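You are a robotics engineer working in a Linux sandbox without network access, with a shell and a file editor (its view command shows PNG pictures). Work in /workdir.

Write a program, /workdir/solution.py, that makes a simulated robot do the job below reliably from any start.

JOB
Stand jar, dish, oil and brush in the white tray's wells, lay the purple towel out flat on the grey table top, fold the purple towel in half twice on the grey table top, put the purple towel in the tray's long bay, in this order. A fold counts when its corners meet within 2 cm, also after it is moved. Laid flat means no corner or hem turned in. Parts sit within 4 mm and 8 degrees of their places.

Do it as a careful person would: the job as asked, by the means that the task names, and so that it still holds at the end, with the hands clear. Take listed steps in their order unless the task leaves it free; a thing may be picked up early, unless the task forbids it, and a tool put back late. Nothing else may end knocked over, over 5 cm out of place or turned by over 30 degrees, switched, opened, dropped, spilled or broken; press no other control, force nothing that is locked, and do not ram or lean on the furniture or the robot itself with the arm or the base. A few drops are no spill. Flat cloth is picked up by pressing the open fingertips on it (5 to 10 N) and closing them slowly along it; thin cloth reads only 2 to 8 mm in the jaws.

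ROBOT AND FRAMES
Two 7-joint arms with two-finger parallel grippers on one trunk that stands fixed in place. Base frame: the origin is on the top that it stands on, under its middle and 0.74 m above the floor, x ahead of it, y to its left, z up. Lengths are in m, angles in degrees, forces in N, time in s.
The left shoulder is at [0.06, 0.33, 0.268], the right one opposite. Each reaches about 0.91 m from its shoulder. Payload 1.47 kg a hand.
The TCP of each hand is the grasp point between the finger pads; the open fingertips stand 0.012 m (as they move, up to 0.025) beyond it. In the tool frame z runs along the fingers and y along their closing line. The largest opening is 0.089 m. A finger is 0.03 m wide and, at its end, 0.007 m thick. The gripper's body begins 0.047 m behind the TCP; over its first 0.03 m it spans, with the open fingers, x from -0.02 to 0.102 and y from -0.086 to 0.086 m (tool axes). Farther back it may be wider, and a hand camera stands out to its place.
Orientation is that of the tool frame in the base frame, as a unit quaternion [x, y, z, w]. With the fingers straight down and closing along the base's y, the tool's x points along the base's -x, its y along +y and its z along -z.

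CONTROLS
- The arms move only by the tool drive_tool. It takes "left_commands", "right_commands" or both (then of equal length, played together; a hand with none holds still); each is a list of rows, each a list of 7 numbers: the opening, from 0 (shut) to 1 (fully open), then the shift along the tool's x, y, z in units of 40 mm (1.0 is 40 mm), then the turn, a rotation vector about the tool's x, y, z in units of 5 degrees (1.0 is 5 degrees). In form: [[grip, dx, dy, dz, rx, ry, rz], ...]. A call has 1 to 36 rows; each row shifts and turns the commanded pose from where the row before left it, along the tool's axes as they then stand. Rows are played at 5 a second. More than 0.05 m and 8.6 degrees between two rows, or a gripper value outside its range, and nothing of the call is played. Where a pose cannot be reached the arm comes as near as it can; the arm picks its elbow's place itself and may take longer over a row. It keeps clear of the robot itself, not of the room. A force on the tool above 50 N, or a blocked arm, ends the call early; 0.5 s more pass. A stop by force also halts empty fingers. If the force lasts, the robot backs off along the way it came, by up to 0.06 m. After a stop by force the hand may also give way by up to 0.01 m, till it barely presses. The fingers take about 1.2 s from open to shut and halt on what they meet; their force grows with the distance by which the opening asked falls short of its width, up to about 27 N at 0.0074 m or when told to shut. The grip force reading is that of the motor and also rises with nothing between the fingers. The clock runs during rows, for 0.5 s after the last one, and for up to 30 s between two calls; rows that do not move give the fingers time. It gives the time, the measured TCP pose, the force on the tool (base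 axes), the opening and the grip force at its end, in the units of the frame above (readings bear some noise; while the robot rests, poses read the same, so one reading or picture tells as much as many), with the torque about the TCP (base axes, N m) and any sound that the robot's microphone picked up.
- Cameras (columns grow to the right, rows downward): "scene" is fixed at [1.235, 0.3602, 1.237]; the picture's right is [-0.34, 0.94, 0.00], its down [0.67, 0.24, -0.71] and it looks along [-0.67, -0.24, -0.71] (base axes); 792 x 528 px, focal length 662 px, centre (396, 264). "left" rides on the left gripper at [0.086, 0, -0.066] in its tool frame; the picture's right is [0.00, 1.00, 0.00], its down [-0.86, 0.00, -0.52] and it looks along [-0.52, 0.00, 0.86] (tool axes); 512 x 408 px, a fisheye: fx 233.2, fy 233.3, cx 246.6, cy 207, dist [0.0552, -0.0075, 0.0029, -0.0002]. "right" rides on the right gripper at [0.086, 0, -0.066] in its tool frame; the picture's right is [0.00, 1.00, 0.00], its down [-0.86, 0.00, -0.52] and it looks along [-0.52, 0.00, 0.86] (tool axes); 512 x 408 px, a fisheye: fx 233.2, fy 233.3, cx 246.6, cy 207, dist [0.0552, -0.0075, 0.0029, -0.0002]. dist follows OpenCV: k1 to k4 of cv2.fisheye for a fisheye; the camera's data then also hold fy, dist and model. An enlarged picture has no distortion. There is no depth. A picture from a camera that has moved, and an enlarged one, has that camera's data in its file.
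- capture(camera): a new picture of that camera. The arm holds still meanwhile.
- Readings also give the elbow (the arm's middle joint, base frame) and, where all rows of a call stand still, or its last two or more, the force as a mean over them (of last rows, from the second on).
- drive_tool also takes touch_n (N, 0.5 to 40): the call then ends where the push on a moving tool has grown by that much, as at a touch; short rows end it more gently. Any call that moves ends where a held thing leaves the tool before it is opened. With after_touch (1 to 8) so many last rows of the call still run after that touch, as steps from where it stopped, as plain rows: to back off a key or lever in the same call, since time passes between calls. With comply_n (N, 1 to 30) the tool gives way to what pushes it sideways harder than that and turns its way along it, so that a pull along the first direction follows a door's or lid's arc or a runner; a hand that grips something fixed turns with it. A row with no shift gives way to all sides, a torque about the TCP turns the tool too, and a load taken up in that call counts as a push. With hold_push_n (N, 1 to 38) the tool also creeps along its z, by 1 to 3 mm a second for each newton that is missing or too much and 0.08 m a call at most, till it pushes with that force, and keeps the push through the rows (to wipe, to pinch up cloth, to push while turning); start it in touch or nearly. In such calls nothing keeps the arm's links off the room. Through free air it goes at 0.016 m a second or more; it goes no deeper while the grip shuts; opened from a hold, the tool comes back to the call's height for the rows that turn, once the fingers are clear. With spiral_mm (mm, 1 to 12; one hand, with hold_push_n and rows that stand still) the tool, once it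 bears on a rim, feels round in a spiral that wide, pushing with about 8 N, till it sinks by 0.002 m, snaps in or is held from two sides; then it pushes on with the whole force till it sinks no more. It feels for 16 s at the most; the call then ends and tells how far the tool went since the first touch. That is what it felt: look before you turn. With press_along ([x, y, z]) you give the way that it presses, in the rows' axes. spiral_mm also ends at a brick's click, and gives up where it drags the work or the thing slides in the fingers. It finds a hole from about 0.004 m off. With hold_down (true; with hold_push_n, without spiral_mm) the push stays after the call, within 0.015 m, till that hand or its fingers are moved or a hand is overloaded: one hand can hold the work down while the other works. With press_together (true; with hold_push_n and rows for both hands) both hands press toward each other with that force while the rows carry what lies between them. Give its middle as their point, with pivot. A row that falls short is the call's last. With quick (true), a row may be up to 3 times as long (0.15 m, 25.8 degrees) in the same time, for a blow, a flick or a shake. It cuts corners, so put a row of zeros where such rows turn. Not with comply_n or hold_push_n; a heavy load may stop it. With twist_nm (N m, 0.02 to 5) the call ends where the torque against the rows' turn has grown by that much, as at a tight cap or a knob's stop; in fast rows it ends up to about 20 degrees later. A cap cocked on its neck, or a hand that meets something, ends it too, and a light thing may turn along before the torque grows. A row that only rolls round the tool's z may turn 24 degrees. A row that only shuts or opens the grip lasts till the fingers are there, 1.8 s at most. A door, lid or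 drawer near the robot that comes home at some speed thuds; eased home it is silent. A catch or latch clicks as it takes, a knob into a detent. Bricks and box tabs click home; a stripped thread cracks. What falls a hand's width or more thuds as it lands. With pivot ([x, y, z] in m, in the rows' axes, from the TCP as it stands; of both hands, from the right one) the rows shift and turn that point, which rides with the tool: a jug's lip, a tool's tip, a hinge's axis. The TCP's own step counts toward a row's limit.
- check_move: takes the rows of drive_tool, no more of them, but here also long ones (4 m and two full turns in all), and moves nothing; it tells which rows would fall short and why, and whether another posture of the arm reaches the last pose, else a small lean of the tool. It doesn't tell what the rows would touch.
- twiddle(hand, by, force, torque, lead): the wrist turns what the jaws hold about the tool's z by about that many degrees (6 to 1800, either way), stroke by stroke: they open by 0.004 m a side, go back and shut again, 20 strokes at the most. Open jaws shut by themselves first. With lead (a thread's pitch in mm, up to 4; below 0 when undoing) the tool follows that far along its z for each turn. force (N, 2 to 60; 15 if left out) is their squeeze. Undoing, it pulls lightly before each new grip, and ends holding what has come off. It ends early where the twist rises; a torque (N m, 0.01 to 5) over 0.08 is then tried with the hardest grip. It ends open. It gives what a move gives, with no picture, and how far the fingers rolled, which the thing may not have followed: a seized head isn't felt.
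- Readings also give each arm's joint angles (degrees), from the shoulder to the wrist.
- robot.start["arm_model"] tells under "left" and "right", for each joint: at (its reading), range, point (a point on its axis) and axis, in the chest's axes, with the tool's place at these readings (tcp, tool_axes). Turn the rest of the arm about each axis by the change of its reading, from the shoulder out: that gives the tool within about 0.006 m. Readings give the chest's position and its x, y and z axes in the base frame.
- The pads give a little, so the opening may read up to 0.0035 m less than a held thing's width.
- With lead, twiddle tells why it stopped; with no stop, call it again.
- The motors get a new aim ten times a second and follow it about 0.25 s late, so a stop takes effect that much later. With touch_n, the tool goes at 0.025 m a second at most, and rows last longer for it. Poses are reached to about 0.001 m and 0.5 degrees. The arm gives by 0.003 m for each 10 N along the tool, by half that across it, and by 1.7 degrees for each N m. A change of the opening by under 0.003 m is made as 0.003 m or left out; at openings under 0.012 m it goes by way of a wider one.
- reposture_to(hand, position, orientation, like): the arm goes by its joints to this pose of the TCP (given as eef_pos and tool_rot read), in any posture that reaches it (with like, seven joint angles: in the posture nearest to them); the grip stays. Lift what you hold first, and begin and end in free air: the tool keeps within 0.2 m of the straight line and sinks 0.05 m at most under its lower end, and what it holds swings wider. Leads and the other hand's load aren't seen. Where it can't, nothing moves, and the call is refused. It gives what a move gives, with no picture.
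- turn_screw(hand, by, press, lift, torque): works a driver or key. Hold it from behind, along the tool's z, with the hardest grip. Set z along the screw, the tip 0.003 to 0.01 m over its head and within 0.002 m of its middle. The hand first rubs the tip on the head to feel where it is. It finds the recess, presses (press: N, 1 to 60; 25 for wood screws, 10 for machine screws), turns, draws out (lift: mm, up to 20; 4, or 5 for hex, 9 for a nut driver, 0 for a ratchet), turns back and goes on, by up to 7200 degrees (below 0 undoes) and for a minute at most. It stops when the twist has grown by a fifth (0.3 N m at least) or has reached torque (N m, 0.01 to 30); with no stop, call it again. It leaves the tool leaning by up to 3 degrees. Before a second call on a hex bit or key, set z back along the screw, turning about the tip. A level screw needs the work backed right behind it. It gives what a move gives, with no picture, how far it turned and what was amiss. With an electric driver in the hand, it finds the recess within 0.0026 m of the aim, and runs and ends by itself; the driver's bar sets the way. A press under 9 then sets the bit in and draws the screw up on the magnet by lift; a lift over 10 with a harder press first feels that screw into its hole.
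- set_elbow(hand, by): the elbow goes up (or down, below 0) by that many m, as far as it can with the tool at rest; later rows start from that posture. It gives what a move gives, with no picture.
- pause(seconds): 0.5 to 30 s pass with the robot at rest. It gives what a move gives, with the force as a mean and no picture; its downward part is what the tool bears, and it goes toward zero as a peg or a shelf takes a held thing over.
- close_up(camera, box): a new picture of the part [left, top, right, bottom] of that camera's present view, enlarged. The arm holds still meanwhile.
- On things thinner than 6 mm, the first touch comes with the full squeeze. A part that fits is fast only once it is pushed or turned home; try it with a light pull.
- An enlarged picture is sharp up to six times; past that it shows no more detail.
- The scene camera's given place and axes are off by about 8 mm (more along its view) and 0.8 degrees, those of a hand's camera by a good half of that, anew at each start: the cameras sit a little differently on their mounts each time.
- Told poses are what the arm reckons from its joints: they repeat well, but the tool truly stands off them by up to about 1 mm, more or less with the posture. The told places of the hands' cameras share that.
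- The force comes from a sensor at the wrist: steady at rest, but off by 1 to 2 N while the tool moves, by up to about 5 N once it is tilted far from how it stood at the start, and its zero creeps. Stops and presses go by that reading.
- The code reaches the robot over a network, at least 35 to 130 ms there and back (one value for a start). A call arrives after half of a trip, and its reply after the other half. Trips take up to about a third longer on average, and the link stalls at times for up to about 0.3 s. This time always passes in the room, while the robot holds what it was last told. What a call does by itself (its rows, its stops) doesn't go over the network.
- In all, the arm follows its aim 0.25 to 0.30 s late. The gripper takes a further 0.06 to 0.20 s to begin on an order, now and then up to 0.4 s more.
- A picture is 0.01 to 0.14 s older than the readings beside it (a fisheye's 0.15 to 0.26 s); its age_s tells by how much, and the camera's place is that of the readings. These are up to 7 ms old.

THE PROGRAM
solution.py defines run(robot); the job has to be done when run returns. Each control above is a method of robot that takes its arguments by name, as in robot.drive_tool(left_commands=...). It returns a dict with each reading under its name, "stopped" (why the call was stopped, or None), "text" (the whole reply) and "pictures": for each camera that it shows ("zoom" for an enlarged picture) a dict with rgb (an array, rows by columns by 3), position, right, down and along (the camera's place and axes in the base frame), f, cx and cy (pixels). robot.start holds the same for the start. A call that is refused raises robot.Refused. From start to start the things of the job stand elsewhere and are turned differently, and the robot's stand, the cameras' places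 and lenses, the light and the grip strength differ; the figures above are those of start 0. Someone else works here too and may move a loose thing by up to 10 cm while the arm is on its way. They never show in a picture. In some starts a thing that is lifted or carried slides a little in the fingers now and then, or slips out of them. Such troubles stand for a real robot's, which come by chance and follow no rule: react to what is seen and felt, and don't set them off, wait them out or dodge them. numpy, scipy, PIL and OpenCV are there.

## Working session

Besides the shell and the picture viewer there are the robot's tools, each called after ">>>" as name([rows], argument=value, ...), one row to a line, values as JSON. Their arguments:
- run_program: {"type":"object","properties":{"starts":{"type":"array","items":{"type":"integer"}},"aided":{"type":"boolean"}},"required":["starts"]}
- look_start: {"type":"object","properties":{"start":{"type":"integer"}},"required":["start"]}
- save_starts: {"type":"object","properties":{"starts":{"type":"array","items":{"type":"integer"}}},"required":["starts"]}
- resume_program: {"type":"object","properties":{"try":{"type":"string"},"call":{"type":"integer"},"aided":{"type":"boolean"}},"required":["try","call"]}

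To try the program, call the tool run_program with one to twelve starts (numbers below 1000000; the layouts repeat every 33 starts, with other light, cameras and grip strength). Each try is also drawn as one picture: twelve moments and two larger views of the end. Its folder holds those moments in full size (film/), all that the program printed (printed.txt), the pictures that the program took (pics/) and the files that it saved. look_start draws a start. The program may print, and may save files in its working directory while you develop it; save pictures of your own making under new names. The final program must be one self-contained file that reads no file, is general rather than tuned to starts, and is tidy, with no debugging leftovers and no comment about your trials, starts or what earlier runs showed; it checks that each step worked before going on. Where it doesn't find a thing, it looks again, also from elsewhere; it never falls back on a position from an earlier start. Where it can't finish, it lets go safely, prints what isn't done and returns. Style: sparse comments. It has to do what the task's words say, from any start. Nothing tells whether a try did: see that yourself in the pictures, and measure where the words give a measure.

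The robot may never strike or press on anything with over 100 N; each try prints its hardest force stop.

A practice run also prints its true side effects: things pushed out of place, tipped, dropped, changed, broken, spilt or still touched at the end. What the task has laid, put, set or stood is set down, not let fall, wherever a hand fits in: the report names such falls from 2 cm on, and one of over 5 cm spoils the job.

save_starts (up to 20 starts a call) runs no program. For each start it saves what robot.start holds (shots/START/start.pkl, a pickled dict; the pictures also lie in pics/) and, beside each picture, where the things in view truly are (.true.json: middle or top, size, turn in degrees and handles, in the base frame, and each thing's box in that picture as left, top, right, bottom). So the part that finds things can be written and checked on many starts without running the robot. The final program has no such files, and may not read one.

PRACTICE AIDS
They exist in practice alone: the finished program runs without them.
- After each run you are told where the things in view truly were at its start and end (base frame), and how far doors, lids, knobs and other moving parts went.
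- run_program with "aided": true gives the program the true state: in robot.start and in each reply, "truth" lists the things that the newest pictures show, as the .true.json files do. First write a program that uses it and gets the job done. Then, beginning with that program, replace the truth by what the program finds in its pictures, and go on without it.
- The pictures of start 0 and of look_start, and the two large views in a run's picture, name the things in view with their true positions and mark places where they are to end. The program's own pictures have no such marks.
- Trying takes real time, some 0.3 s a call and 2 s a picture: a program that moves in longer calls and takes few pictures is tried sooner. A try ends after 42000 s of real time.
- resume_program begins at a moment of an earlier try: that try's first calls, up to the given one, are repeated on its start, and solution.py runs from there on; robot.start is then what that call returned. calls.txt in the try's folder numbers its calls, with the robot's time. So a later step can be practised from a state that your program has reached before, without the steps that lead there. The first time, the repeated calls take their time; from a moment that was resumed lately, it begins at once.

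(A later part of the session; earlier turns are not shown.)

```bash
cd /workdir && sed -n 1,420p solution.py
```

```text
import numpy as np
import cv2
from scipy import ndimage
from scipy.optimize import least_squares
from scipy.spatial.transform import Rotation

HANDS = ("left", "right")
SHOULDER = {"left": np.array([0.06, 0.33]), "right": np.array([0.06, -0.33])}
FULL_OPEN = 0.0887
ELBOW_BACK = -0.115  # a screen stands right behind the table
UP = np.array([0.0, 0.0, 1.0])


class Failed(Exception):
    pass


# ---------------------------------------------------------------- geometry

def vec(*a):
    return np.array(a, float)


def unit(v):
    return np.asarray(v, float) / (np.linalg.norm(v) + 1e-12)


def at(xy, z):
    return vec(xy[0], xy[1], z)


def bearing(v):
    return float(np.degrees(np.arctan2(v[1], v[0])))


def way(deg):
    return vec(np.cos(np.radians(deg)), np.sin(np.radians(deg)))


def wrap(deg):
    return (deg + 180.0) % 360.0 - 180.0


def perp(v):
    return vec(-v[1], v[0])


def turn(rotvec):
    return Rotation.from_rotvec(rotvec).as_matrix()


def tool(heading, lean=0.0, toward=0.0):
    """Fingers down with the camera side at `heading`, then the tips swung by `lean` to `toward`."""
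    c, s = way(heading)
    upright = np.array([[c, s, 0], [s, -c, 0], [0, 0, -1.0]])
    return turn(np.radians(lean) * at(-perp(way(toward)), 0)) @ upright


def split(R):
    """The heading and the swing (a level rotation vector) that make up a tool orientation."""
    axis = np.cross(-UP, R[:, 2])
    swing = unit(axis) * np.arctan2(np.linalg.norm(axis), -R[2, 2])
    return bearing((turn(-swing) @ R)[:, 0]), swing


def tip_reach(width):
    """How far the fingertips stand beyond the TCP at this opening."""
    return float(np.interp(width, [0, 0.013, 0.026, 0.04, 0.062, 0.075, 0.089],
                           [0.0245, 0.0251, 0.025, 0.0241, 0.0205, 0.017, 0.0123]))


# ---------------------------------------------------------------- arms

def plain_posture(hand, p, R):
    """The joint angles that reach a pose with the elbow upright, and how many degrees they have to spare."""
    z = R[:, 2]
    head = p - 0.247 * z - at(SHOULDER[hand], 0.268)
    upper, fore = 0.2977, 0.3512
    crank = unit(at(head, 0) - z * (at(head, 0) @ z))
    for _ in range(6):
        wrist = head - 0.076 * crank
        out = at(unit(wrist[:2]), 0)
        reach = np.linalg.norm(wrist)
        span = np.clip(reach, 0.06, 0.648)
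        rise = np.arctan2(wrist @ out, wrist[2]) - np.arccos((upper ** 2 + span ** 2 - fore ** 2) / (2 * upper * span))
        j2 = np.degrees(rise) - 10.2
        j4 = 202.9 - np.degrees(np.arccos((upper ** 2 + fore ** 2 - span ** 2) / (2 * upper * fore)))
        c, s = way(180 - j2 - j4)
        forearm, under = s * out - c * UP, -c * out - s * UP
        change = unit(forearm - z * (forearm @ z)) - crank
        crank = unit(crank + 0.75 * change)
    side = 1 if hand == "right" else -1
    j5 = side * np.degrees(np.arctan2(z @ np.cross(UP, out), z @ under))
    j6 = np.degrees(np.arccos(np.clip(forearm @ z, -1, 1)))
    j7 = side * np.degrees(np.arctan2(np.cross(crank, R[:, 0]) @ z, crank @ R[:, 0]))
    rearmost = SHOULDER[hand][0] + min(upper * np.sin(rise) * out[0], head[0] - 0.08)
    spare = min(177 - j4, j6 - 12, 150 - j6, 110 - abs(j5), 170 - abs(j7),
                (0.635 - reach) * 400, (rearmost - ELBOW_BACK) * 400, 40 - 1000 * np.linalg.norm(change))
    return [float(x) for x in (side * bearing(out), j2, 0, j4, j5, j6, j7)], spare


def in_reach(hand, p, R):
    return plain_posture(hand, p, R)[1] > 0


def other_hand(hand):
    return HANDS[hand == "left"]


def nearer_hand(xy):
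    return "left" if xy[1] > 0.05 else "right"


def radial(hand, xy):
    return bearing(np.asarray(xy)[:2] - SHOULDER[hand])


def handy(hand, xy, z):
    """The nearest place to this one that the upright tool reaches with ease."""
    d = np.asarray(xy)[:2] - SHOULDER[hand]
    return at(SHOULDER[hand] + unit(d) * np.clip(np.linalg.norm(d), 0.29, 0.70 - 0.28 * max(z - 0.05, 0)), z)


def between(hand, a, b):
    """Poses on the line from a to b, and their whole turn; it takes the way round that the last joint allows."""
    (p0, R0), (p1, R1) = a, b
    (h0, s0), (h1, s1) = split(R0), split(R1)
    az0, az1 = radial(hand, p0), radial(hand, p1)
    sweep = wrap(h1 - h0) if abs(wrap(h1 - h0)) < 20 else wrap(az1 - az0) + wrap(h1 - az1) - wrap(h0 - az0)
    angle = abs(sweep) + np.degrees(np.linalg.norm(s1 - s0))
    return (lambda t: (p0 + t * (p1 - p0), turn(s0 + t * (s1 - s0)) @ tool(h0 + t * sweep))), angle


def arc(hand, a, b, bulge=0.0):
    """Poses from a to b that go round the shoulder rather than past it."""
    line = between(hand, a, b)[0]
    r0, r1 = (np.linalg.norm(p[:2] - SHOULDER[hand]) for p, _ in (a, b))
    az0, az1 = radial(hand, a[0]), radial(hand, b[0])
    poses = []
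    for t in np.linspace(0, 1, 13)[1:]:
        p, R = line(t)
        r = r0 + t * (r1 - r0) + bulge * np.sin(np.pi * t ** 0.7)
        poses.append((at(SHOULDER[hand] + r * way(az0 + t * wrap(az1 - az0)), p[2]), R))
    return poses


def best_arc(hand, a, b):
    """The arc that suits the arm best, and the degrees that it has to spare."""
    arcs = [arc(hand, a, b, bulge) for bulge in (0, 0.05, 0.1, 0.16)]
    spares = [min(6, *(plain_posture(hand, p + UP * 0.08, R)[1] for p, R in poses)) for poses in arcs]
    return arcs[int(np.argmax(spares))], max(spares)


class Arms:
    def __init__(self, robot):
        self.robot = robot
        self.state = dict(robot.start)
        self.opening = {h: min(robot.start[h + "_grip_width"], FULL_OPEN) for h in HANDS}

    def call(self, name, **args):
        reply = getattr(self.robot, name)(**args)
        self.state.update({k: v for k, v in reply.items() if k != "pictures"})
        return reply

    def pos(self, hand):
        return np.array(self.state[hand + "_eef_pos"], float)

    def rot(self, hand):
        return Rotation.from_quat(self.state[hand + "_tool_rot"]).as_matrix()

    def width(self, hand):
        return self.state[hand + "_grip_width"]

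    def is_shut(self, hand):
        return self.opening[hand] < 0.016

    def rows(self, paths, speed, spin=7.5):
        """paths: hand -> waypoints (position, orientation[, opening]), the same number for each hand."""
        pose = {h: (self.pos(h), self.rot(h)) for h in paths}
        opening = dict(self.opening)
        rows = {h: [] for h in paths}
        for k in range(len(next(iter(paths.values())))):
            legs, n = {}, 1
            for h in paths:
                p, R = paths[h][k][:2]
                legs[h], angle = between(h, pose[h], (np.asarray(p, float), R))
                n = max(n, int(np.ceil(np.linalg.norm(p - pose[h][0]) / (speed / 5) - 0.05)),
                        int(np.ceil(angle / spin)))
            for h in paths:
                first = opening[h]
                opening[h] = paths[h][k][2] if len(paths[h][k]) > 2 else first
                for i in range(1, n + 1):
                    (p0, R0), (p, R) = pose[h], legs[h](i / n)
                    grip = np.clip((first + (opening[h] - first) * i / n) / FULL_OPEN, 0, 1)
                    spun = Rotation.from_matrix(R0.T @ R).as_rotvec(degrees=True)
                    rows[h].append([float(x) for x in (grip, *(R0.T @ (p - p0) / 0.04), *(spun / 5))])
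                    pose[h] = (p, R)
        return rows

    def play(self, rows, **options):
        """Plays the rows; returns why they were stopped, or None."""
        n = len(next(iter(rows.values())))
        for i in range(0, n, 36):
            reply = self.call("drive_tool", **{h + "_commands": r[i:i + 36] for h, r in rows.items()}, **options)
            for h, r in rows.items():
                self.opening[h] = r[i:i + 36][-1][0] * FULL_OPEN
            if reply["stopped"]:
                return reply["stopped"]
        return None

    def follow(self, paths, speed=0.22, **options):
        return self.play(self.rows(paths, speed), **options)

    def go(self, hand, p, R=None, opening=None, speed=0.22, **options):
        point = (p, self.rot(hand) if R is None else R) + (() if opening is None else (opening,))
        return self.follow({hand: [point]}, speed, **options)

    def fingers(self, openings, steps=1, rest=0, **options):
        rows = {}
        for h, w in openings.items():
            ramp = list(np.linspace(self.opening[h], w, steps + 1)[1:]) + [w] * rest
            rows[h] = [[float(np.clip(x / FULL_OPEN, 0, 1))] + [0.0] * 6 for x in ramp]
        return self.play(rows, **options)

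    def settle(self, hand, p, R):
        """Goes to a pose in free air by the joints, into the plain elbow-up posture."""
        quat = Rotation.from_matrix(R).as_quat()
        try:
            self.call("reposture_to", hand=hand, position=[float(x) for x in p],
                      orientation=[float(x) for x in quat], like=plain_posture(hand, p, R)[0])
        except self.robot.Refused:
            self.follow({hand: best_arc(hand, (self.pos(hand), self.rot(hand)), (p, R))[0]})

    def travel(self, hand, p, R, opening=None, clear=0.2):
        """Rises above what stands on the table, crosses over and comes down to a pose."""
        here = self.pos(hand)
        if here[2] < clear - 0.02:
            self.go(hand, at(here, clear), speed=0.18)
        over = at(p, max(p[2], clear))
        self.settle(hand, over, R)
        if over[2] > p[2] or (opening is not None and abs(opening - self.opening[hand]) > 0.003):
            self.go(hand, p, R, opening)
        self.confirm(hand, p, R)

    def confirm(self, hand, p, R, within=0.006):
        off = Rotation.from_matrix(self.rot(hand).T @ R).magnitude()
        if np.linalg.norm(self.pos(hand) - p) > within or off > np.radians(4):
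            raise Failed(f"the {hand} hand did not reach its place")


# ---------------------------------------------------------------- cameras

CAMERA = vec(0.086, 0.0, -0.066)


class View:
    """A picture with its camera; `fix` (turn, shift in the camera's axes) corrects the told mounting."""

    def __init__(self, pic, fix=np.zeros(6), hand=None):
        self.hand = hand
        self.cache = {}
        self.rgb = np.asarray(pic["rgb"])
        self.f = vec(pic["f"], pic.get("fy", pic["f"]))
        self.centre = vec(pic["cx"], pic["cy"]) - 0.5
        self.dist = np.asarray(pic["dist"], float) if pic.get("model") == "fisheye" else None
        u, _, vt = np.linalg.svd(np.array([pic["right"], pic["down"], pic["along"]], float).T)
        self.told = (u @ vt, np.array(pic["position"], float))
        self.mount(fix)

    def mount(self, fix):
        self.fix = np.array(fix)
        self.axes = self.told[0] @ turn(fix[:3])
        self.origin = self.told[1] + self.told[0] @ fix[3:]

    def _bend(self, t):
        return t * (1 + sum(k * t ** (2 * i + 2) for i, k in enumerate(self.dist)))

    def project(self, points):
        c = (np.asarray(points, float) - self.origin) @ self.axes
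        if self.dist is None:
            flat = c[..., :2] / np.maximum(c[..., 2:], 1e-4)
        else:
            r = np.linalg.norm(c[..., :2], axis=-1, keepdims=True) + 1e-12
            flat = c[..., :2] / r * self._bend(np.minimum(np.arctan2(r, c[..., 2:]), 1.6))
        return flat * self.f + self.centre

    def rays(self, pixels):
        flat = (np.asarray(pixels, float) - self.centre) / self.f
        if self.dist is None:
            c = np.concatenate([flat, np.ones_like(flat[..., :1])], -1)
        else:
            r = np.linalg.norm(flat, axis=-1, keepdims=True) + 1e-12
            table = np.linspace(0, 1.6, 400)
            t = np.interp(r, self._bend(table), table)
            c = np.concatenate([flat / r * np.sin(t), np.cos(t)], -1)
        return c / np.linalg.norm(c, axis=-1, keepdims=True) @ self.axes.T

    def on_plane(self, pixels, z):
        d = self.rays(pixels)
        return self.origin + d * (z - self.origin[2]) / np.minimum(d[..., 2:], -1e-3)

    def sees(self, points, margin=0):
        uv = self.project(points)
        h, w = self.rgb.shape[:2]
        ok = (uv > margin).all(-1) & (uv[..., 0] < w - 1 - margin) & (uv[..., 1] < h - 1 - margin)
        return ok if self.dist is None else ok & (np.linalg.norm(uv - self.centre, axis=-1) < 255 - margin)

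    def behind_hand(self, points):
        """Whether the camera's own gripper may stand in the line of sight."""
        if self.hand is None:
            return np.zeros(np.shape(points)[:-1], bool)
        R, width = self.hand
        d = (np.asarray(points) - self.origin) @ R
        x, y = (CAMERA[k] + d[..., k] / np.maximum(d[..., 2], 1e-4) * (tip_reach(width) - CAMERA[2]) for k in (0, 1))
        return (x < -0.07) | ((x < 0.023) & (np.abs(y) > width / 2 - 0.006))

    def light(self):
        if "light" not in self.cache:
            self.cache["light"] = np.log(self.rgb.astype(np.float32).mean(2) + 30)
        return self.cache["light"]

    def sample(self, points, image=None):
        uv = self.project(points).astype(np.float32)
        return cv2.remap(self.rgb if image is None else image, uv[..., 0], uv[..., 1], cv2.INTER_LINEAR)


class Grid:
    """A level raster over the table: rows run along x, columns along y."""

    def __init__(self, low, high, cell):
        self.low, self.cell = vec(*low[:2]), cell
        self.shape = tuple(np.ceil((vec(*high[:2]) - self.low) / cell).astype(int))

    def points(self, z):
        i, j = np.indices(self.shape)
        return np.dstack([self.low[0] + i * self.cell, self.low[1] + j * self.cell, np.full(self.shape, z)])

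    def metres(self, cols_rows):
        return self.low + np.asarray(cols_rows, float)[..., ::-1] * self.cell

    def cells(self, xy):
        return ((np.asarray(xy)[..., :2] - self.low) / self.cell)[..., ::-1]


# ---------------------------------------------------------------- tray

TRAY_HALF = vec(0.100, 0.175)
TRAY_TOP = 0.018
PLATE_TOP = 0.017
BAY_FLOOR = 0.004
BAY = (vec(-0.095, -0.169), vec(0.095, 0.097))
WELLS = {"jar": (-0.065, 0.133, 0.026), "dish": (-0.009, 0.133, 0.019),
         "oil": (0.036, 0.133, 0.014), "brush": (0.076, 0.133, 0.0115)}


def on_tray(pose, xy):
    """Tray coordinates (wells towards +y) to the table's; a pose is x, y and a turn."""
    xy = np.asarray(xy, float)
    return pose[:2] + xy[..., :1] * way(pose[2]) + xy[..., 1:2] * perp(way(pose[2]))


def off_tray(pose, xy):
    d = np.asarray(xy, float)[..., :2] - pose[:2]
    return np.stack([d @ way(pose[2]), d @ perp(way(pose[2]))], -1)


def over_tray(pose, points, margin=0.0):
    if pose is None:
        return np.zeros(points.shape[:-1], bool)
    return (np.abs(off_tray(pose, points)) < TRAY_HALF + margin).all(-1)


def tray_edges(wells):
    """Rows of x, y, z, the normal towards the darker side, and 1 on a well's brim."""
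    edges = []
    for n in (vec(1, 0), vec(0, 1), vec(-1, 0), vec(0, -1)):
        half = abs(perp(n) @ TRAY_HALF) - 0.02
        edges += [(*(n * TRAY_HALF + perp(n) * s), TRAY_TOP, *n, 0) for s in np.arange(-half, half, 0.005)]
    for x, y, r in (WELLS[name] for name in wells):
        edges += [(*(vec(x, y) + r * way(a)), PLATE_TOP, *-way(a), 1) for a in np.arange(0, 360, 0.18 / r)]
    return np.array(edges)


def spot_tray(view, wells, turned=0, within=180):
    """A rough pose of the tray and how well its outline stands out there."""
    grid = Grid((0.0, -0.25), (0.75, 0.72), 0.003)
    points = grid.points(TRAY_TOP)
    usable = ndimage.binary_erosion(view.sees(points, 3), iterations=3)
    edges, half, cues = tray_edges(wells), 70, []
    for image, shown in ((view.light(), edges), (-0.4 * view.chance["table"], edges[edges[:, 5] == 0])):
        slope = np.gradient(cv2.GaussianBlur(view.sample(points, image), (0, 0), 1.0))
        cues += [(cv2.GaussianBlur(np.clip(g * usable / 0.06, -1, 1).astype(np.float32), (0, 0), 1.0), shown, k)
                 for k, g in enumerate(slope)]
    best = (-np.inf, None)
    for angle in turned + np.arange(-within, within + 1, 2.0):
        pose, score = vec(0, 0, angle), 0
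        for slope, shown, k in cues:
            i, j = np.round(on_tray(pose, shown[:, :2]) / grid.cell).astype(int).T + half
            pattern = np.zeros((2 * half + 1,) * 2, np.float32)
            pattern[i, j] = -on_tray(pose, shown[:, 3:5])[:, k] * (1 + shown[:, 5]) / 2 / len(edges)
            score = score + cv2.filter2D(slope, -1, pattern, borderType=cv2.BORDER_CONSTANT)
        _, top, _, where = cv2.minMaxLoc(score)
        if top > best[0]:
            best = (top, vec(*grid.metres(where), wrap(angle)))
    return best[1], best[0]


def edges_in_view(view, pose, edges):
    """Those edges that the picture shows against their background, not over their own wall."""
    spots = np.column_stack([on_tray(pose, edges[:, :2]), edges[:, 2]])
    outward = ((spots - view.origin)[:, :2] * (on_tray(pose, edges[:, 3:5]) - pose[:2])).sum(1)
    return edges[((edges[:, 5] > 0) | (outward > -0.01)) & view.sees(spots, 4) & ~view.behind_hand(spots)]


def trace_tray(view, pose, edges, reach):
    """The pixels where the picture shows these edges, looked for along their normals."""
    edges = edges_in_view(view, pose, edges)
    if len(edges) == 0:
        return np.zeros((0, 2)), edges
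    spots, normals = on_tray(pose, edges[:, :2]), on_tray(pose, edges[:, 3:5]) - pose[:2]
```

```bash
cd /workdir && sed -n 420,860p solution.py
```

```text
    spots, normals = on_tray(pose, edges[:, :2]), on_tray(pose, edges[:, 3:5]) - pose[:2]
    steps = np.linspace(-reach, reach, 41)
    line = np.dstack([spots[:, None] + steps[:, None] * normals[:, None], np.repeat(edges[:, 2:3], 41, 1)])
    profile = view.sample(line, view.light())
    drop = -ndimage.gaussian_filter1d(profile, 0.0006 / (steps[1] - steps[0]) + 0.5, axis=1, order=1, mode="nearest")
    rows = np.arange(len(edges))
    k = np.argmax(drop * np.exp(-0.7 * (steps / reach) ** 2), axis=1).clip(1, 39)
    a, b, c = (drop[rows, k + d] for d in (-1, 0, 1))
    shift = np.clip((a - c) / (2 * np.minimum(a - 2 * b + c, -1e-9)), -1, 1) * (steps[1] - steps[0])
    found = line[rows, k] + np.column_stack([normals * shift[:, None], 0 * shift])
    sharp = b / (steps[1] - steps[0]) > 12
    keep = sharp & (k > 1) & (k < 39) & view.sees(found, 4) & ~view.behind_hand(found)
    return view.project(found[keep]), edges[keep]


def fit_tray(views, pose, wells, calibrate=False):
    """Refines the tray's pose, and if asked the camera's mounting; also gives the share of edges met."""
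    edges = tray_edges(wells)
    x = np.concatenate([pose, np.zeros(2), views[0].fix])
    prior = vec(0, 0, 0, 1500, 1500, 120, 120, 120, 150, 150, 100)
    free = len(x) if calibrate else 5

    def misses(part):
        y = np.concatenate([part, x[free:]])
        out = []
        for view, (pixels, e) in zip(views, traced):
            view.mount(y[5:])
            off = ((off_tray(y[:3], view.on_plane(pixels, e[:, 2:3])) - e[:, :2]) * e[:, 3:5]).sum(1)
            out.append((off - y[3:5][e[:, 5].astype(int)]) / 0.0004)
        return np.concatenate(out + [(y * prior)[3:free]])

    for reach in (0.016, 0.009, 0.005, 0.003, 0.002):
        if calibrate and reach > 0.01:
            alone = [fit_tray([v], spot_tray(v, wells, pose[2], 4)[0], wells)[0] for v in views]
            traced = [trace_tray(v, own, edges, 0.004) for v, own in zip(views, alone)]
        elif not calibrate or reach < 0.006:
            traced = [trace_tray(v, x[:3], edges[edges[:, 5] == 0] if reach > 0.006 else edges, reach) for v in views]
        if sum(len(e) for _, e in traced) < 40:
            return pose, views[0].fix, 0.0
        x[:free] = least_squares(misses, x[:free], loss="cauchy", f_scale=reach / 0.002,
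                                 x_scale=np.where(np.arange(free) == 2, 0.3, 0.002)).x
        met = np.sum(np.abs(misses(x[:free])[:3 - free]) < 2.5)
    return vec(x[0], x[1], wrap(x[2])), x[5:], met / (len(edges) * len(views))


def tray_agrees(view, pose, wells):
    """The share of the tray's edges in open view that the picture shows where this pose puts them."""
    edges = edges_in_view(view, pose, tray_edges(wells))
    pixels, found = trace_tray(view, pose, edges, 0.006)
    off = ((off_tray(pose, view.on_plane(pixels, found[:, 2:3])) - found[:, :2]) * found[:, 3:5]).sum(1)
    return (np.sum(np.abs(off) < 0.002) + 3) / (len(edges) + 3)


# ---------------------------------------------------------------- colours

# Shades of each material against the table's grey: log red/green, log blue/green, log brightness, their spreads.
SHADES = {
    "table": [(0, 0, 0.02, .016, .014, .13), (0.01, 0, -0.5, .025, .02, .35)],
    "white": [(0.12, -0.06, 0.1, .05, .02, .2), (0.05, -0.03, 0.3, .03, .02, .13)],
    "board": [(0.26, -0.05, 0.05, .06, .018, .25), (0.20, -0.03, 0.24, .03, .014, .1)],
    "towel": [(0.32, 0.42, -0.6, .09, .13, .5), (0.37, 0.51, -0.13, .04, .06, .16)],
    "black": [(0.18, -0.05, -1.7, .1, .11, .27), (0.05, -0.03, -1.45, .045, .04, .33)],
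    "gold": [(0.34, -0.55, -0.75, .035, .06, .22), (0.34, -0.43, -0.4, .11, .07, .22)],
    "glare": [(0.11, -0.26, 0.35, .03, .08, .13)],
    "blue": [(-0.12, 0.15, -0.2, .05, .03, .18), (-0.01, 0.11, -0.13, .06, .028, .16)],
    "amber": [(0.49, -0.85, -0.6, .09, .17, .23), (0.33, -1.06, -0.22, .05, .1, .13), (0.25, -0.8, -0.05, .045, .15, .14)],
    "copper": [(0.47, -0.24, -0.64, .04, .033, .19), (0.53, -0.2, -0.42, .12, .03, .19), (0.33, -0.15, -0.37, .06, .035, .3)],
    "bristle": [(0.21, 0.02, -0.05, .04, .022, .25), (0.14, 0.01, 0.3, .03, .017, .12)],
}


def tints(rgb):
    r, g, b = np.moveaxis(np.log(np.asarray(rgb, np.float32) + 12), -1, 0)
    return np.stack([r - g, b - g, (r + g + b) / 3], -1)


def table_grey(view, tray):
    points = Grid(TABLE[0], TABLE[1], 0.006).points(0)
    bare = view.sees(points, 3) & ~view.behind_hand(points)
    bare &= ~over_tray(tray, points, 0.01)
    tint = tints(view.sample(points))[bare]
    tint = tint[(np.abs(tint[:, :2]) < 0.17).all(1) & (tint[:, 2] > 3.8)]
    return np.median(tint, axis=0) if len(tint) > 30 else vec(0, 0, 4.9)


def classify(view, tray):
    """Gives the view, for each material, a map of the chance that a pixel shows it."""
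    tint = (tints(cv2.GaussianBlur(view.rgb, (0, 0), 0.8)) - table_grey(view, tray)).astype(np.float32)
    like = {}
    for name, shades in SHADES.items():
        like[name] = sum((1 + (((tint - s[:3]) / s[3:]) ** 2).sum(-1) / 8) ** -5.5 / s[3:].prod()
                         for s in np.array(shades, np.float32)) / len(shades)
    total = sum(like.values())
    view.purple = np.minimum(tint[..., 0] / 0.36, tint[..., 1] / 0.48)
    view.chance = {name: (x / total).astype(np.float32) for name, x in like.items()}
    spots = view.on_plane(np.dstack(np.indices(total.shape)[::-1]), TRAY_TOP)
    view.chance["china"] = np.where(over_tray(tray, spots), 0.5 * view.chance["white"], view.chance["white"])
    return view


# ---------------------------------------------------------------- the small things

TABLE = (vec(-0.16, -0.64), vec(0.615, 0.54))
BOARD_TOP = 0.006

# Outlines from the foot up: height, radius and the materials that may show on the way to that point.
OUTLINES = {
    "jar": [(0, 0, None), (0, .025, None), (.026, .025, "china"), (.038, .025, "gold"), (.038, 0, "gold glare sheen")],
    "dish": [(0, 0, None), (0, .018, "blue"), (.030, .018, "blue bristle"), (.030, .012, "blue bristle"),
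             (.030, 0, "blue")],
    "oil": [(0, 0, None), (0, .0125, "amber gold"), (.015, .013, "amber gold"), (.035, .013, "amber gold label"),
            (.043, .013, "amber gold"), (.048, .0077, "amber gold"), (.060, .0077, "black"), (.061, .005, "black"),
            (.076, .005, "black"), (.076, 0, "black")],
    "brush": [(0, 0, None), (0, .0105, "copper"), (.040, .0105, "copper"), (.063, .0145, "bristle"),
              (.072, .011, "bristle"), (.076, 0, "bristle")],
}
PART_WHITE = {"label": 0.6, "sheen": 0.4}
GRIP_BANDS = {"jar": (0.006, 0.036, 0.05), "dish": (0.005, 0.029, 0.036),
              "oil": (0.006, 0.042, 0.026), "brush": (0.004, 0.038, 0.021)}
SEAT_GRIP = {"jar": 0.04, "dish": 0.0405, "oil": 0.045, "brush": 0.0355}
HOVER = 0.09
MARKS = {"jar": ("gold", 0.035, 0.02), "dish": ("blue", 0.015, 0.015),
         "oil": ("amber", 0.023, 0.012), "brush": ("copper", 0.02, 0.01)}


class Thing:
    """A thing that is round about its axis; a pose is its foot and the direction to its top."""

    def __init__(self, name):
        self.name, self.foot, self.axis, self.views = name, None, UP, []
        self.staged, self.doubted, self.hidden_below = False, None, -1.0
        self.tried = []  # the grips taken on it so far
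        outline = OUTLINES[name]
        self.rings = np.array([o[:2] for o in outline])
        self.height, self.radius = self.rings.max(0)
        skin, self.paints = [], []
        for (h0, r0, _), (h1, r1, paint) in zip(outline, outline[1:]):
            length, pitch = np.hypot(h1 - h0, r1 - r0), self.radius / 6 + 0.001
            n = int(length / pitch) + 1
            for t in (np.arange(n) + 0.5) / n:
                r, m = r0 + t * (r1 - r0), int(2 * np.pi * (r0 + t * (r1 - r0)) / pitch) + 2
                for c, s in way((np.arange(m) + 0.38 * len(skin)) * 360 / m).T:
                    normal = vec(c * (h1 - h0), s * (h1 - h0), r0 - r1) / length
                    skin.append((r * c, r * s, h0 + t * (h1 - h0), *normal, r / m * length / n))
                    self.paints.append(paint)
        self.skin, self.paints = np.array(skin), np.array(self.paints, object)

    @property
    def middle(self):
        return self.foot + self.axis * self.height / 2

    @property
    def stands(self):
        return self.axis[2] > 0.8

    @staticmethod
    def frames(axes):
        a = np.cross(axes, vec(0.7, 0.1, 0.71))
        a /= np.linalg.norm(a, axis=-1, keepdims=True)
        return np.stack([a, np.cross(axes, a), axes], -2)

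    def points(self):
        return self.foot + self.skin[:, :3] @ self.frames(self.axis)

    def distance(self, points):
        d = points - self.foot
        h = d @ self.axis
        off = np.sqrt(np.maximum((d * d).sum(-1) - h * h, 0)) - np.interp(h, *self.rings[1:np.argmax(self.rings[:, 0]) + 1].T)
        beyond = np.maximum(-h, h - self.height)
        return np.where((off > 0) & (beyond > 0), np.hypot(off, beyond), np.maximum(off, beyond))

    def shown(self, view):
        """The share of the thing that is in a picture's open view."""
        return np.mean(view.sees(self.points(), 1) & ~view.behind_hand(self.points()))

    def lowest(self, feet, axes):
        rise = axes[..., 2:]
        return feet[..., 2] + (self.rings[:, 0] * rise - self.rings[:, 1] * np.sqrt(1.000001 - rise ** 2)).min(-1)

    def match(self, views, feet, axes, thin=1):
        """For each pose, from -1 to 1, how well the pictures show the thing's colours where they ought to be."""
        frames = self.frames(axes)
        hit, whole = np.zeros(len(feet)), 0.0
        for paint in sorted(set(self.paints) - {None}):
            skin = self.skin[self.paints == paint][::thin]
            points, normals = feet[:, None] + skin[:, :3] @ frames, skin[:, 3:6] @ frames
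            for view in views:
                if paint not in view.cache:
                    shown = sum(view.chance["white"] * PART_WHITE[m] if m in PART_WHITE else view.chance[m]
                                for m in paint.split())
                    view.cache[paint] = cv2.GaussianBlur(2 * shown - 1, (0, 0), 1.0)
                to_eye = view.origin - feet - axes * self.height / 2
                to_eye /= np.linalg.norm(to_eye, axis=1, keepdims=True)
                area = np.maximum(np.einsum("nkd,nd->nk", normals, to_eye), 0) * skin[:, 6]
                open_view = view.sees(points, 1) & ~view.behind_hand(points) & (points[..., 2] > self.hidden_below)
                hit += (area * open_view * view.sample(points, view.cache[paint])).sum(1)
                whole += skin[:, 6].sum() * 0.28
        return hit / whole

    def refine(self, views, foot, axis, floor=(0.0, TRAY_TOP), reach=0.005, rounds=9, upright=False):
        """The best pose near this one that rests between two heights, and its match."""
        random = np.random.default_rng(0)
        mean = np.concatenate([foot + axis * self.height / 2, axis])
        spread = vec(reach, reach, reach / 2, *[0 if upright else reach * 25] * 3)
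        for k in range(rounds):
            x = mean + spread * random.standard_normal((60, 6)) * (np.arange(60) > 0)[:, None]
            x[:, 3:] /= np.linalg.norm(x[:, 3:], axis=1, keepdims=True)
            low = self.lowest(x[:, :3] - x[:, 3:] * self.height / 2, x[:, 3:])
            x[:, 2] += np.clip(low, *floor) - low
            fit = self.match(views, x[:, :3] - x[:, 3:] * self.height / 2, x[:, 3:], 2 if k < rounds - 3 else 1)
            best = x[np.argsort(-fit)[:8]]
            mean, spread = best.mean(0), 0.45 * spread + 0.55 * best.std(0)
        axis = unit(mean[3:])
        if axis[2] > 0.85 and not upright:
            level = self.refine(views, mean[:3] - UP * self.height / 2, UP, floor, 0.002, 5, True)
            if level[2] > fit.max() - 0.025 or self.height > 0.05:
                return level
        return mean[:3] - axis * self.height / 2, axis, float(fit.max())

    def sits(self, views, tray):
        """Whether the pictures show the thing upright and down in its well."""
        seat = at(on_tray(tray, WELLS[self.name][:2]), BAY_FLOOR)
        self.hidden_below = PLATE_TOP
        foot, _, fit = self.refine(views, seat, UP, (BAY_FLOOR, TRAY_TOP), 0.004, upright=True)
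        self.foot, self.axis, self.views, self.hidden_below = seat, UP, [], -1.0
        return fit > -0.1 and np.linalg.norm((foot - seat) * (1, 1, 0.5)) < 0.005

    def search(self, views, others):
        """The best pose on the table outside the other things, and its match."""
        material, mark, size = MARKS[self.name]
        grid = Grid(TABLE[0], TABLE[1], 0.003)
        ways = [UP] + [at(way(a), 0) for a in range(0, 360, 15)]
        found = []
        for axes, z in ((np.array(ways[:1]), mark + 0.003), (np.array(ways[1:]), self.radius)):
            points = grid.points(z)
            seen = [v.sees(points, 1) & ~v.behind_hand(points) for v in views]
            votes = sum(v.sample(points, v.chance[material]) * s for v, s in zip(views, seen)) / (sum(seen) + 0.5)
            votes = cv2.GaussianBlur(votes, (0, 0), 0.6 * size / grid.cell)
            peaks = np.argwhere((votes == ndimage.maximum_filter(votes, 9)) & (votes > max(0.08, 0.35 * votes.max())))
            shifts = np.array([(x, y, 0) for x in (-0.006, 0, 0.006) for y in (-0.006, 0, 0.006)])
            tried = []
            for i, j in sorted(peaks, key=lambda p: -votes[p[0], p[1]])[:5]:
                turned = np.repeat(axes, len(shifts), 0)
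                feet = points[i, j] + np.tile(shifts, (len(axes), 1)) - turned * mark
                fit = self.match(views, feet, turned, 3)
                tried.append((fit.max(), feet[fit.argmax()], turned[fit.argmax()]))
            for _, foot, axis in sorted(tried, key=lambda t: -t[0])[:2]:
                foot, axis, fit = self.refine(views, foot, axis)
                if all(other.distance(foot + axis * mark) > 0.004 for other in others):
                    found.append((foot, axis, fit - (0.15 if axis[2] < 0.8 and self.height < 0.05 else 0)))
        return max(found, key=lambda f: f[2], default=(None, UP, -1.0))


# ---------------------------------------------------------------- grips

def box_points(low, high, step):
    axes = [np.linspace(a, b, int(np.ceil((b - a) / step)) + 1) for a, b in zip(low, high)]
    points = np.stack(np.meshgrid(*axes), -1).reshape(-1, 3)
    return points[(np.isclose(points, low) | np.isclose(points, high)).any(1)]


HAND_BODY = np.vstack([box_points(*b) for b in (
    ((-0.02, -0.053, -0.08), (0.032, 0.053, -0.047), 0.014), ((-0.038, -0.053, -0.16), (0.039, 0.053, -0.08), 0.027),
    ((-0.058, -0.018, -0.12), (-0.038, 0.018, -0.085), 0.02), ((0.077, -0.014, -0.102), (0.114, 0.014, -0.068), 0.015),
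    ((-0.04, -0.04, -0.3), (0.04, 0.04, -0.16), 0.04))])


def finger_points(width):
    half, tip = width / 2, tip_reach(width)
    knuckle = vec(0, 0.053 + 0.42 * width, -0.04 - 0.33 * width)
    link = np.linspace(vec(0, half + 0.013, tip - 0.045), knuckle, 5)
    one = np.vstack([box_points((-0.016, half, tip - 0.012), (0.016, half + 0.007, tip), 0.008),
                     box_points((-0.016, half, tip - 0.045), (0.016, half + 0.013, tip - 0.012), 0.013)]
                    + [link + vec(x, 0, 0) for x in (-0.018, 0, 0.018)])
    return np.vstack([one, one * vec(1, -1, 1)])


class Room:
    """What a hand has to keep clear of."""

    grid = Grid(TABLE[0], TABLE[1], 0.004)

    def __init__(self):
        self.board = np.zeros(self.grid.shape, bool)
        self.cloth = np.zeros(self.grid.shape, bool)
        self.things = {name: Thing(name) for name in WELLS}

    def learn(self, views):
        for mask, material, z in ((self.board, "board", BOARD_TOP), (self.cloth, "towel", 0.015)):
            points = self.grid.points(z)
            seen = [v.sees(points, 2) & ~v.behind_hand(points) for v in views]
            votes = sum(v.sample(points, v.chance[material]) * s for v, s in zip(views, seen))
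            mask[sum(seen) > 0] = (votes > 0.45 * sum(seen))[sum(seen) > 0]
            mask[:] = ndimage.binary_opening(mask, iterations=2)
        self.board[:] = filled_hull(self.board)

    def survey(self, tray):
        """Prepares the heights of what lies flat, and the distances from the towel's edge."""
        spots = off_tray(tray, self.grid.points(0))
        self.floor = BOARD_TOP * ndimage.binary_dilation(self.board)
        self.floor[over_tray(tray, self.grid.points(0), 0.004)] = TRAY_TOP
        self.floor[((spots > BAY[0] + 0.004) & (spots < BAY[1] - 0.004)).all(-1)] = BAY_FLOOR
        self.off_cloth = self.grid.cell * (ndimage.distance_transform_edt(~self.cloth) if self.cloth.any() else 99)
        self.off_cloth = self.off_cloth - self.grid.cell * ndimage.distance_transform_edt(self.cloth)

    def read(self, layer, points):
        j, i = np.moveaxis(np.round(self.grid.cells(points)).astype(int), -1, 0)
        return layer[i.clip(0, layer.shape[0] - 1), j.clip(0, layer.shape[1] - 1)]

    def above_floor(self, points):
        return (points[..., 2] - self.read(self.floor, points)).min(-1)

    def gaps(self, points, but=None):
        """How far these points stay from anything rigid, and from the towel."""
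        rigid = [np.linalg.norm(points[..., :2] - s, axis=-1) - np.where(points[..., 2] < 0.02, 0.065, 0.052)
                 for s in SHOULDER.values()]
        rigid += [t.distance(points) for t in self.things.values() if t.foot is not None and t is not but]
        inside = self.read(self.off_cloth, points)
        soft = np.maximum(inside, points[..., 2] - np.clip(0.015 - inside, 0.015, 0.055))
        return np.min(rigid, axis=(0, -1)), soft.min(-1)


def filled_hull(mask):
    labels, n = ndimage.label(ndimage.binary_closing(mask, iterations=8))
    if n == 0:
        return mask
    part = np.argwhere(mask & (labels == 1 + np.argmax(np.bincount(labels.ravel())[1:])))
    box = cv2.boxPoints(cv2.minAreaRect(part[:, ::-1].astype(np.float32)))
    return cv2.fillConvexPoly(np.zeros(mask.shape, np.uint8), np.round(box).astype(np.int32), 1) > 0


class Grip:
    """A hand's pose on a thing, with the thing's foot and axis in the tool's frame once it is held."""

    def __init__(self, hand, thing, p, R, opening, over_foot=0.0, score=0.0):
        self.hand, self.thing, self.p, self.R, self.opening = hand, thing, p, R, opening
        self.over_foot, self.score = over_foot, score
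        self.axis = unit((thing.axis @ R) * vec(1, 0, 1))
        self.foot = ((thing.middle - p) @ R) * vec(1, 0, 1) - self.axis * thing.height / 2

    def resembles(self, p, R):
        return np.linalg.norm(p - self.p) < 0.03 and Rotation.from_matrix(self.R.T @ R).magnitude() < 0.5

    def pose_for(self, foot, axis, heading):
        """The tool's pose that brings the thing to a place; the axis lies in the heading's upright plane."""
        now = np.arctan2(axis[:2] @ way(heading), axis[2])
        lean = np.degrees(np.arctan2(self.axis[0], -self.axis[2]) - now)
        R = tool(heading, wrap(lean), heading)
        return foot - R @ self.foot, R


def plan_grip(room, hand, thing, near=None):
    """The best grip, if asked close to an earlier one; those count more that let the thing be stood up."""
    low, high, width = GRIP_BANDS[thing.name]
    band = thing.foot + np.linspace(low, high, 16)[:, None] * thing.axis
    shifts = np.array([(u, 0, v) for u in np.arange(-0.015, 0.016, 0.003) for v in np.arange(-0.034, 0.016, 0.002)])
    shut = np.vstack([HAND_BODY, finger_points(width)])
    first = bearing(thing.axis) if not thing.stands else radial(hand, thing.foot)
    found = []
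    for heading in first + np.arange(0, 360, 10):
        for lean in (0, 8, -8, 15, -15, 22, -22, 29, -29, 35, -35, 42, -42, 50, 57, 64):
            R = tool(heading, lean, heading)
            skew = abs(R[:, 1] @ thing.axis)
            pitch = np.degrees(np.arccos(-R[:, 2] @ thing.axis))
            if near and Rotation.from_matrix(near.R.T @ R).magnitude() > 0.3:
                continue
            if skew > 0.37 or plain_posture(hand, band[8] - 0.012 * R[:, 2], R)[1] < -4:
                continue
            p = band.mean(0) + shifts @ R.T
            seen = (band - p[:, None]) @ R
            held = ((np.abs(seen[..., 0]) < 0.015) & (np.abs(seen[..., 2] - 0.003) < 0.021)).mean(1) * (high - low)
            above = (p - thing.foot) @ thing.axis + (shut @ (thing.axis @ R)).min()
            palm = ((thing.points() @ R[:, 2]).min() - p @ R[:, 2]) + 0.047
            ok = (held > 0.009) & (p[:, 2] + (shut @ R[2]).min() > 0.002) & (palm > 0.005)
            worth = np.minimum(held, 0.024) * 600 - 150 * np.abs(seen[:, 8, 0]) + 18 * (above > 0.003)
            for k in np.flatnonzero(ok)[np.argsort(-worth[ok])]:
                if room.above_floor(p[k] + shut @ R.T) > 0.0015:
                    found.append((worth[k] - 12 * skew - (pitch / 40) ** 2 - abs(lean) / 30, p[k], R, above[k], skew))
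                    break
    best = None
    for worth, p, R, above, skew in sorted(found, key=lambda f: -f[0]):
        if best and worth < best.score:
            break
        spare = min(plain_posture(hand, p + UP * z, R)[1] for z in (0, HOVER))
        for play in (0.022, 0.012) if spare > 2 else ():
            opening = min(2 * thing.radius + play + skew * thing.height / 2, FULL_OPEN)
            rigid, soft = room.gaps(p + np.vstack([HAND_BODY, finger_points(opening)]) @ R.T, thing)
            score = worth - 100 * (0.022 - play) - max(0.014 - rigid, 0) * 900 - max(0.006 - soft, 0) * 500
            score -= max(10 - spare, 0) * 0.8 + 6 * sum(g.resembles(p, R) for g in thing.tried)
            if rigid > 0.002 and (not best or score > best.score):
                best = Grip(hand, thing, p, R, opening, above, score)
    return best


def plan_place(room, grip, upright):
    """A free spot in the middle of the table, to stand the held thing on or to lay it down the handy way round."""
    hand, thing = grip.hand, grip.thing
    hull = np.vstack([HAND_BODY, finger_points(grip.opening)])
    options = []
    for spot in (vec(x, y) for x in np.arange(0.24, 0.53, 0.04) for y in np.arange(-0.18, 0.11, 0.04)):
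        around = np.array([at(spot + r * way(a), 0.005) for a in range(0, 360, 30) for r in (0, 0.03, 0.055)])
        free = min(*room.gaps(around, thing), 0.04)
        if free < 0.005 or room.above_floor(around) < 0.004 or not in_reach("left", at(spot, 0.15), tool(0)):
            continue
        for heading in radial(hand, spot) + np.arange(-160, 161, 20):
            axis = UP if upright else unit(at(way(heading) * np.sign(grip.axis[0]), 0))
            askew = 0 if upright else abs(wrap(bearing(axis) - radial(hand, spot)))
            foot = at(spot, 0) if upright else at(spot, thing.radius) - axis * thing.height / 2
            p, R = grip.pose_for(foot, axis, heading)
            spare = min(plain_posture(hand, p + UP * z, R)[1] for z in (0, HOVER))
            score = 400 * free + min(spare, 15) / 3 - 12 * np.linalg.norm(spot - (0.42, -0.04)) - askew / 12
            score -= abs(wrap(heading - split(grip.R)[0])) / 90
            if spare > 3:
                options.append((score, p, R, foot, axis))
    best = (-np.inf, None)
    for score, p, R, foot, axis in sorted(options, key=lambda o: -o[0])[:150]:
        score -= 900 * max(0.02 - min(room.gaps(p + hull @ R.T, thing)), -room.above_floor(p + hull @ R.T), 0)
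        if score > best[0] and best_arc(hand, (grip.p, grip.R), (p, R))[1] > 0:
            best = (score, (p, R, foot, axis))
    if best[1] is None:
        raise Failed(f"there is no free spot for the {thing.name}")
    return best[1]


# ---------------------------------------------------------------- the towel

SHORT, LONG = 0.275, 0.415
LAYOUT = vec(0.432, 0.02)
HEAP_PLACE = vec(0.45, -0.06)
CORNER_IN = 0.024
CLEAN = 2.5
PLY_SHIFT = 0.008  # the inner ply of a second fold comes out longer


class Corner:
    def __init__(self, p, edges, flaw):
        self.p, self.edges, self.flaw = p, edges, flaw

    def edge_to(self, goal):
        """Of the corner's two edges the one that leads towards a place, and its normal into the cloth."""
        along, other = sorted(self.edges, key=lambda e: -e @ (goal[:2] - self.p))
```

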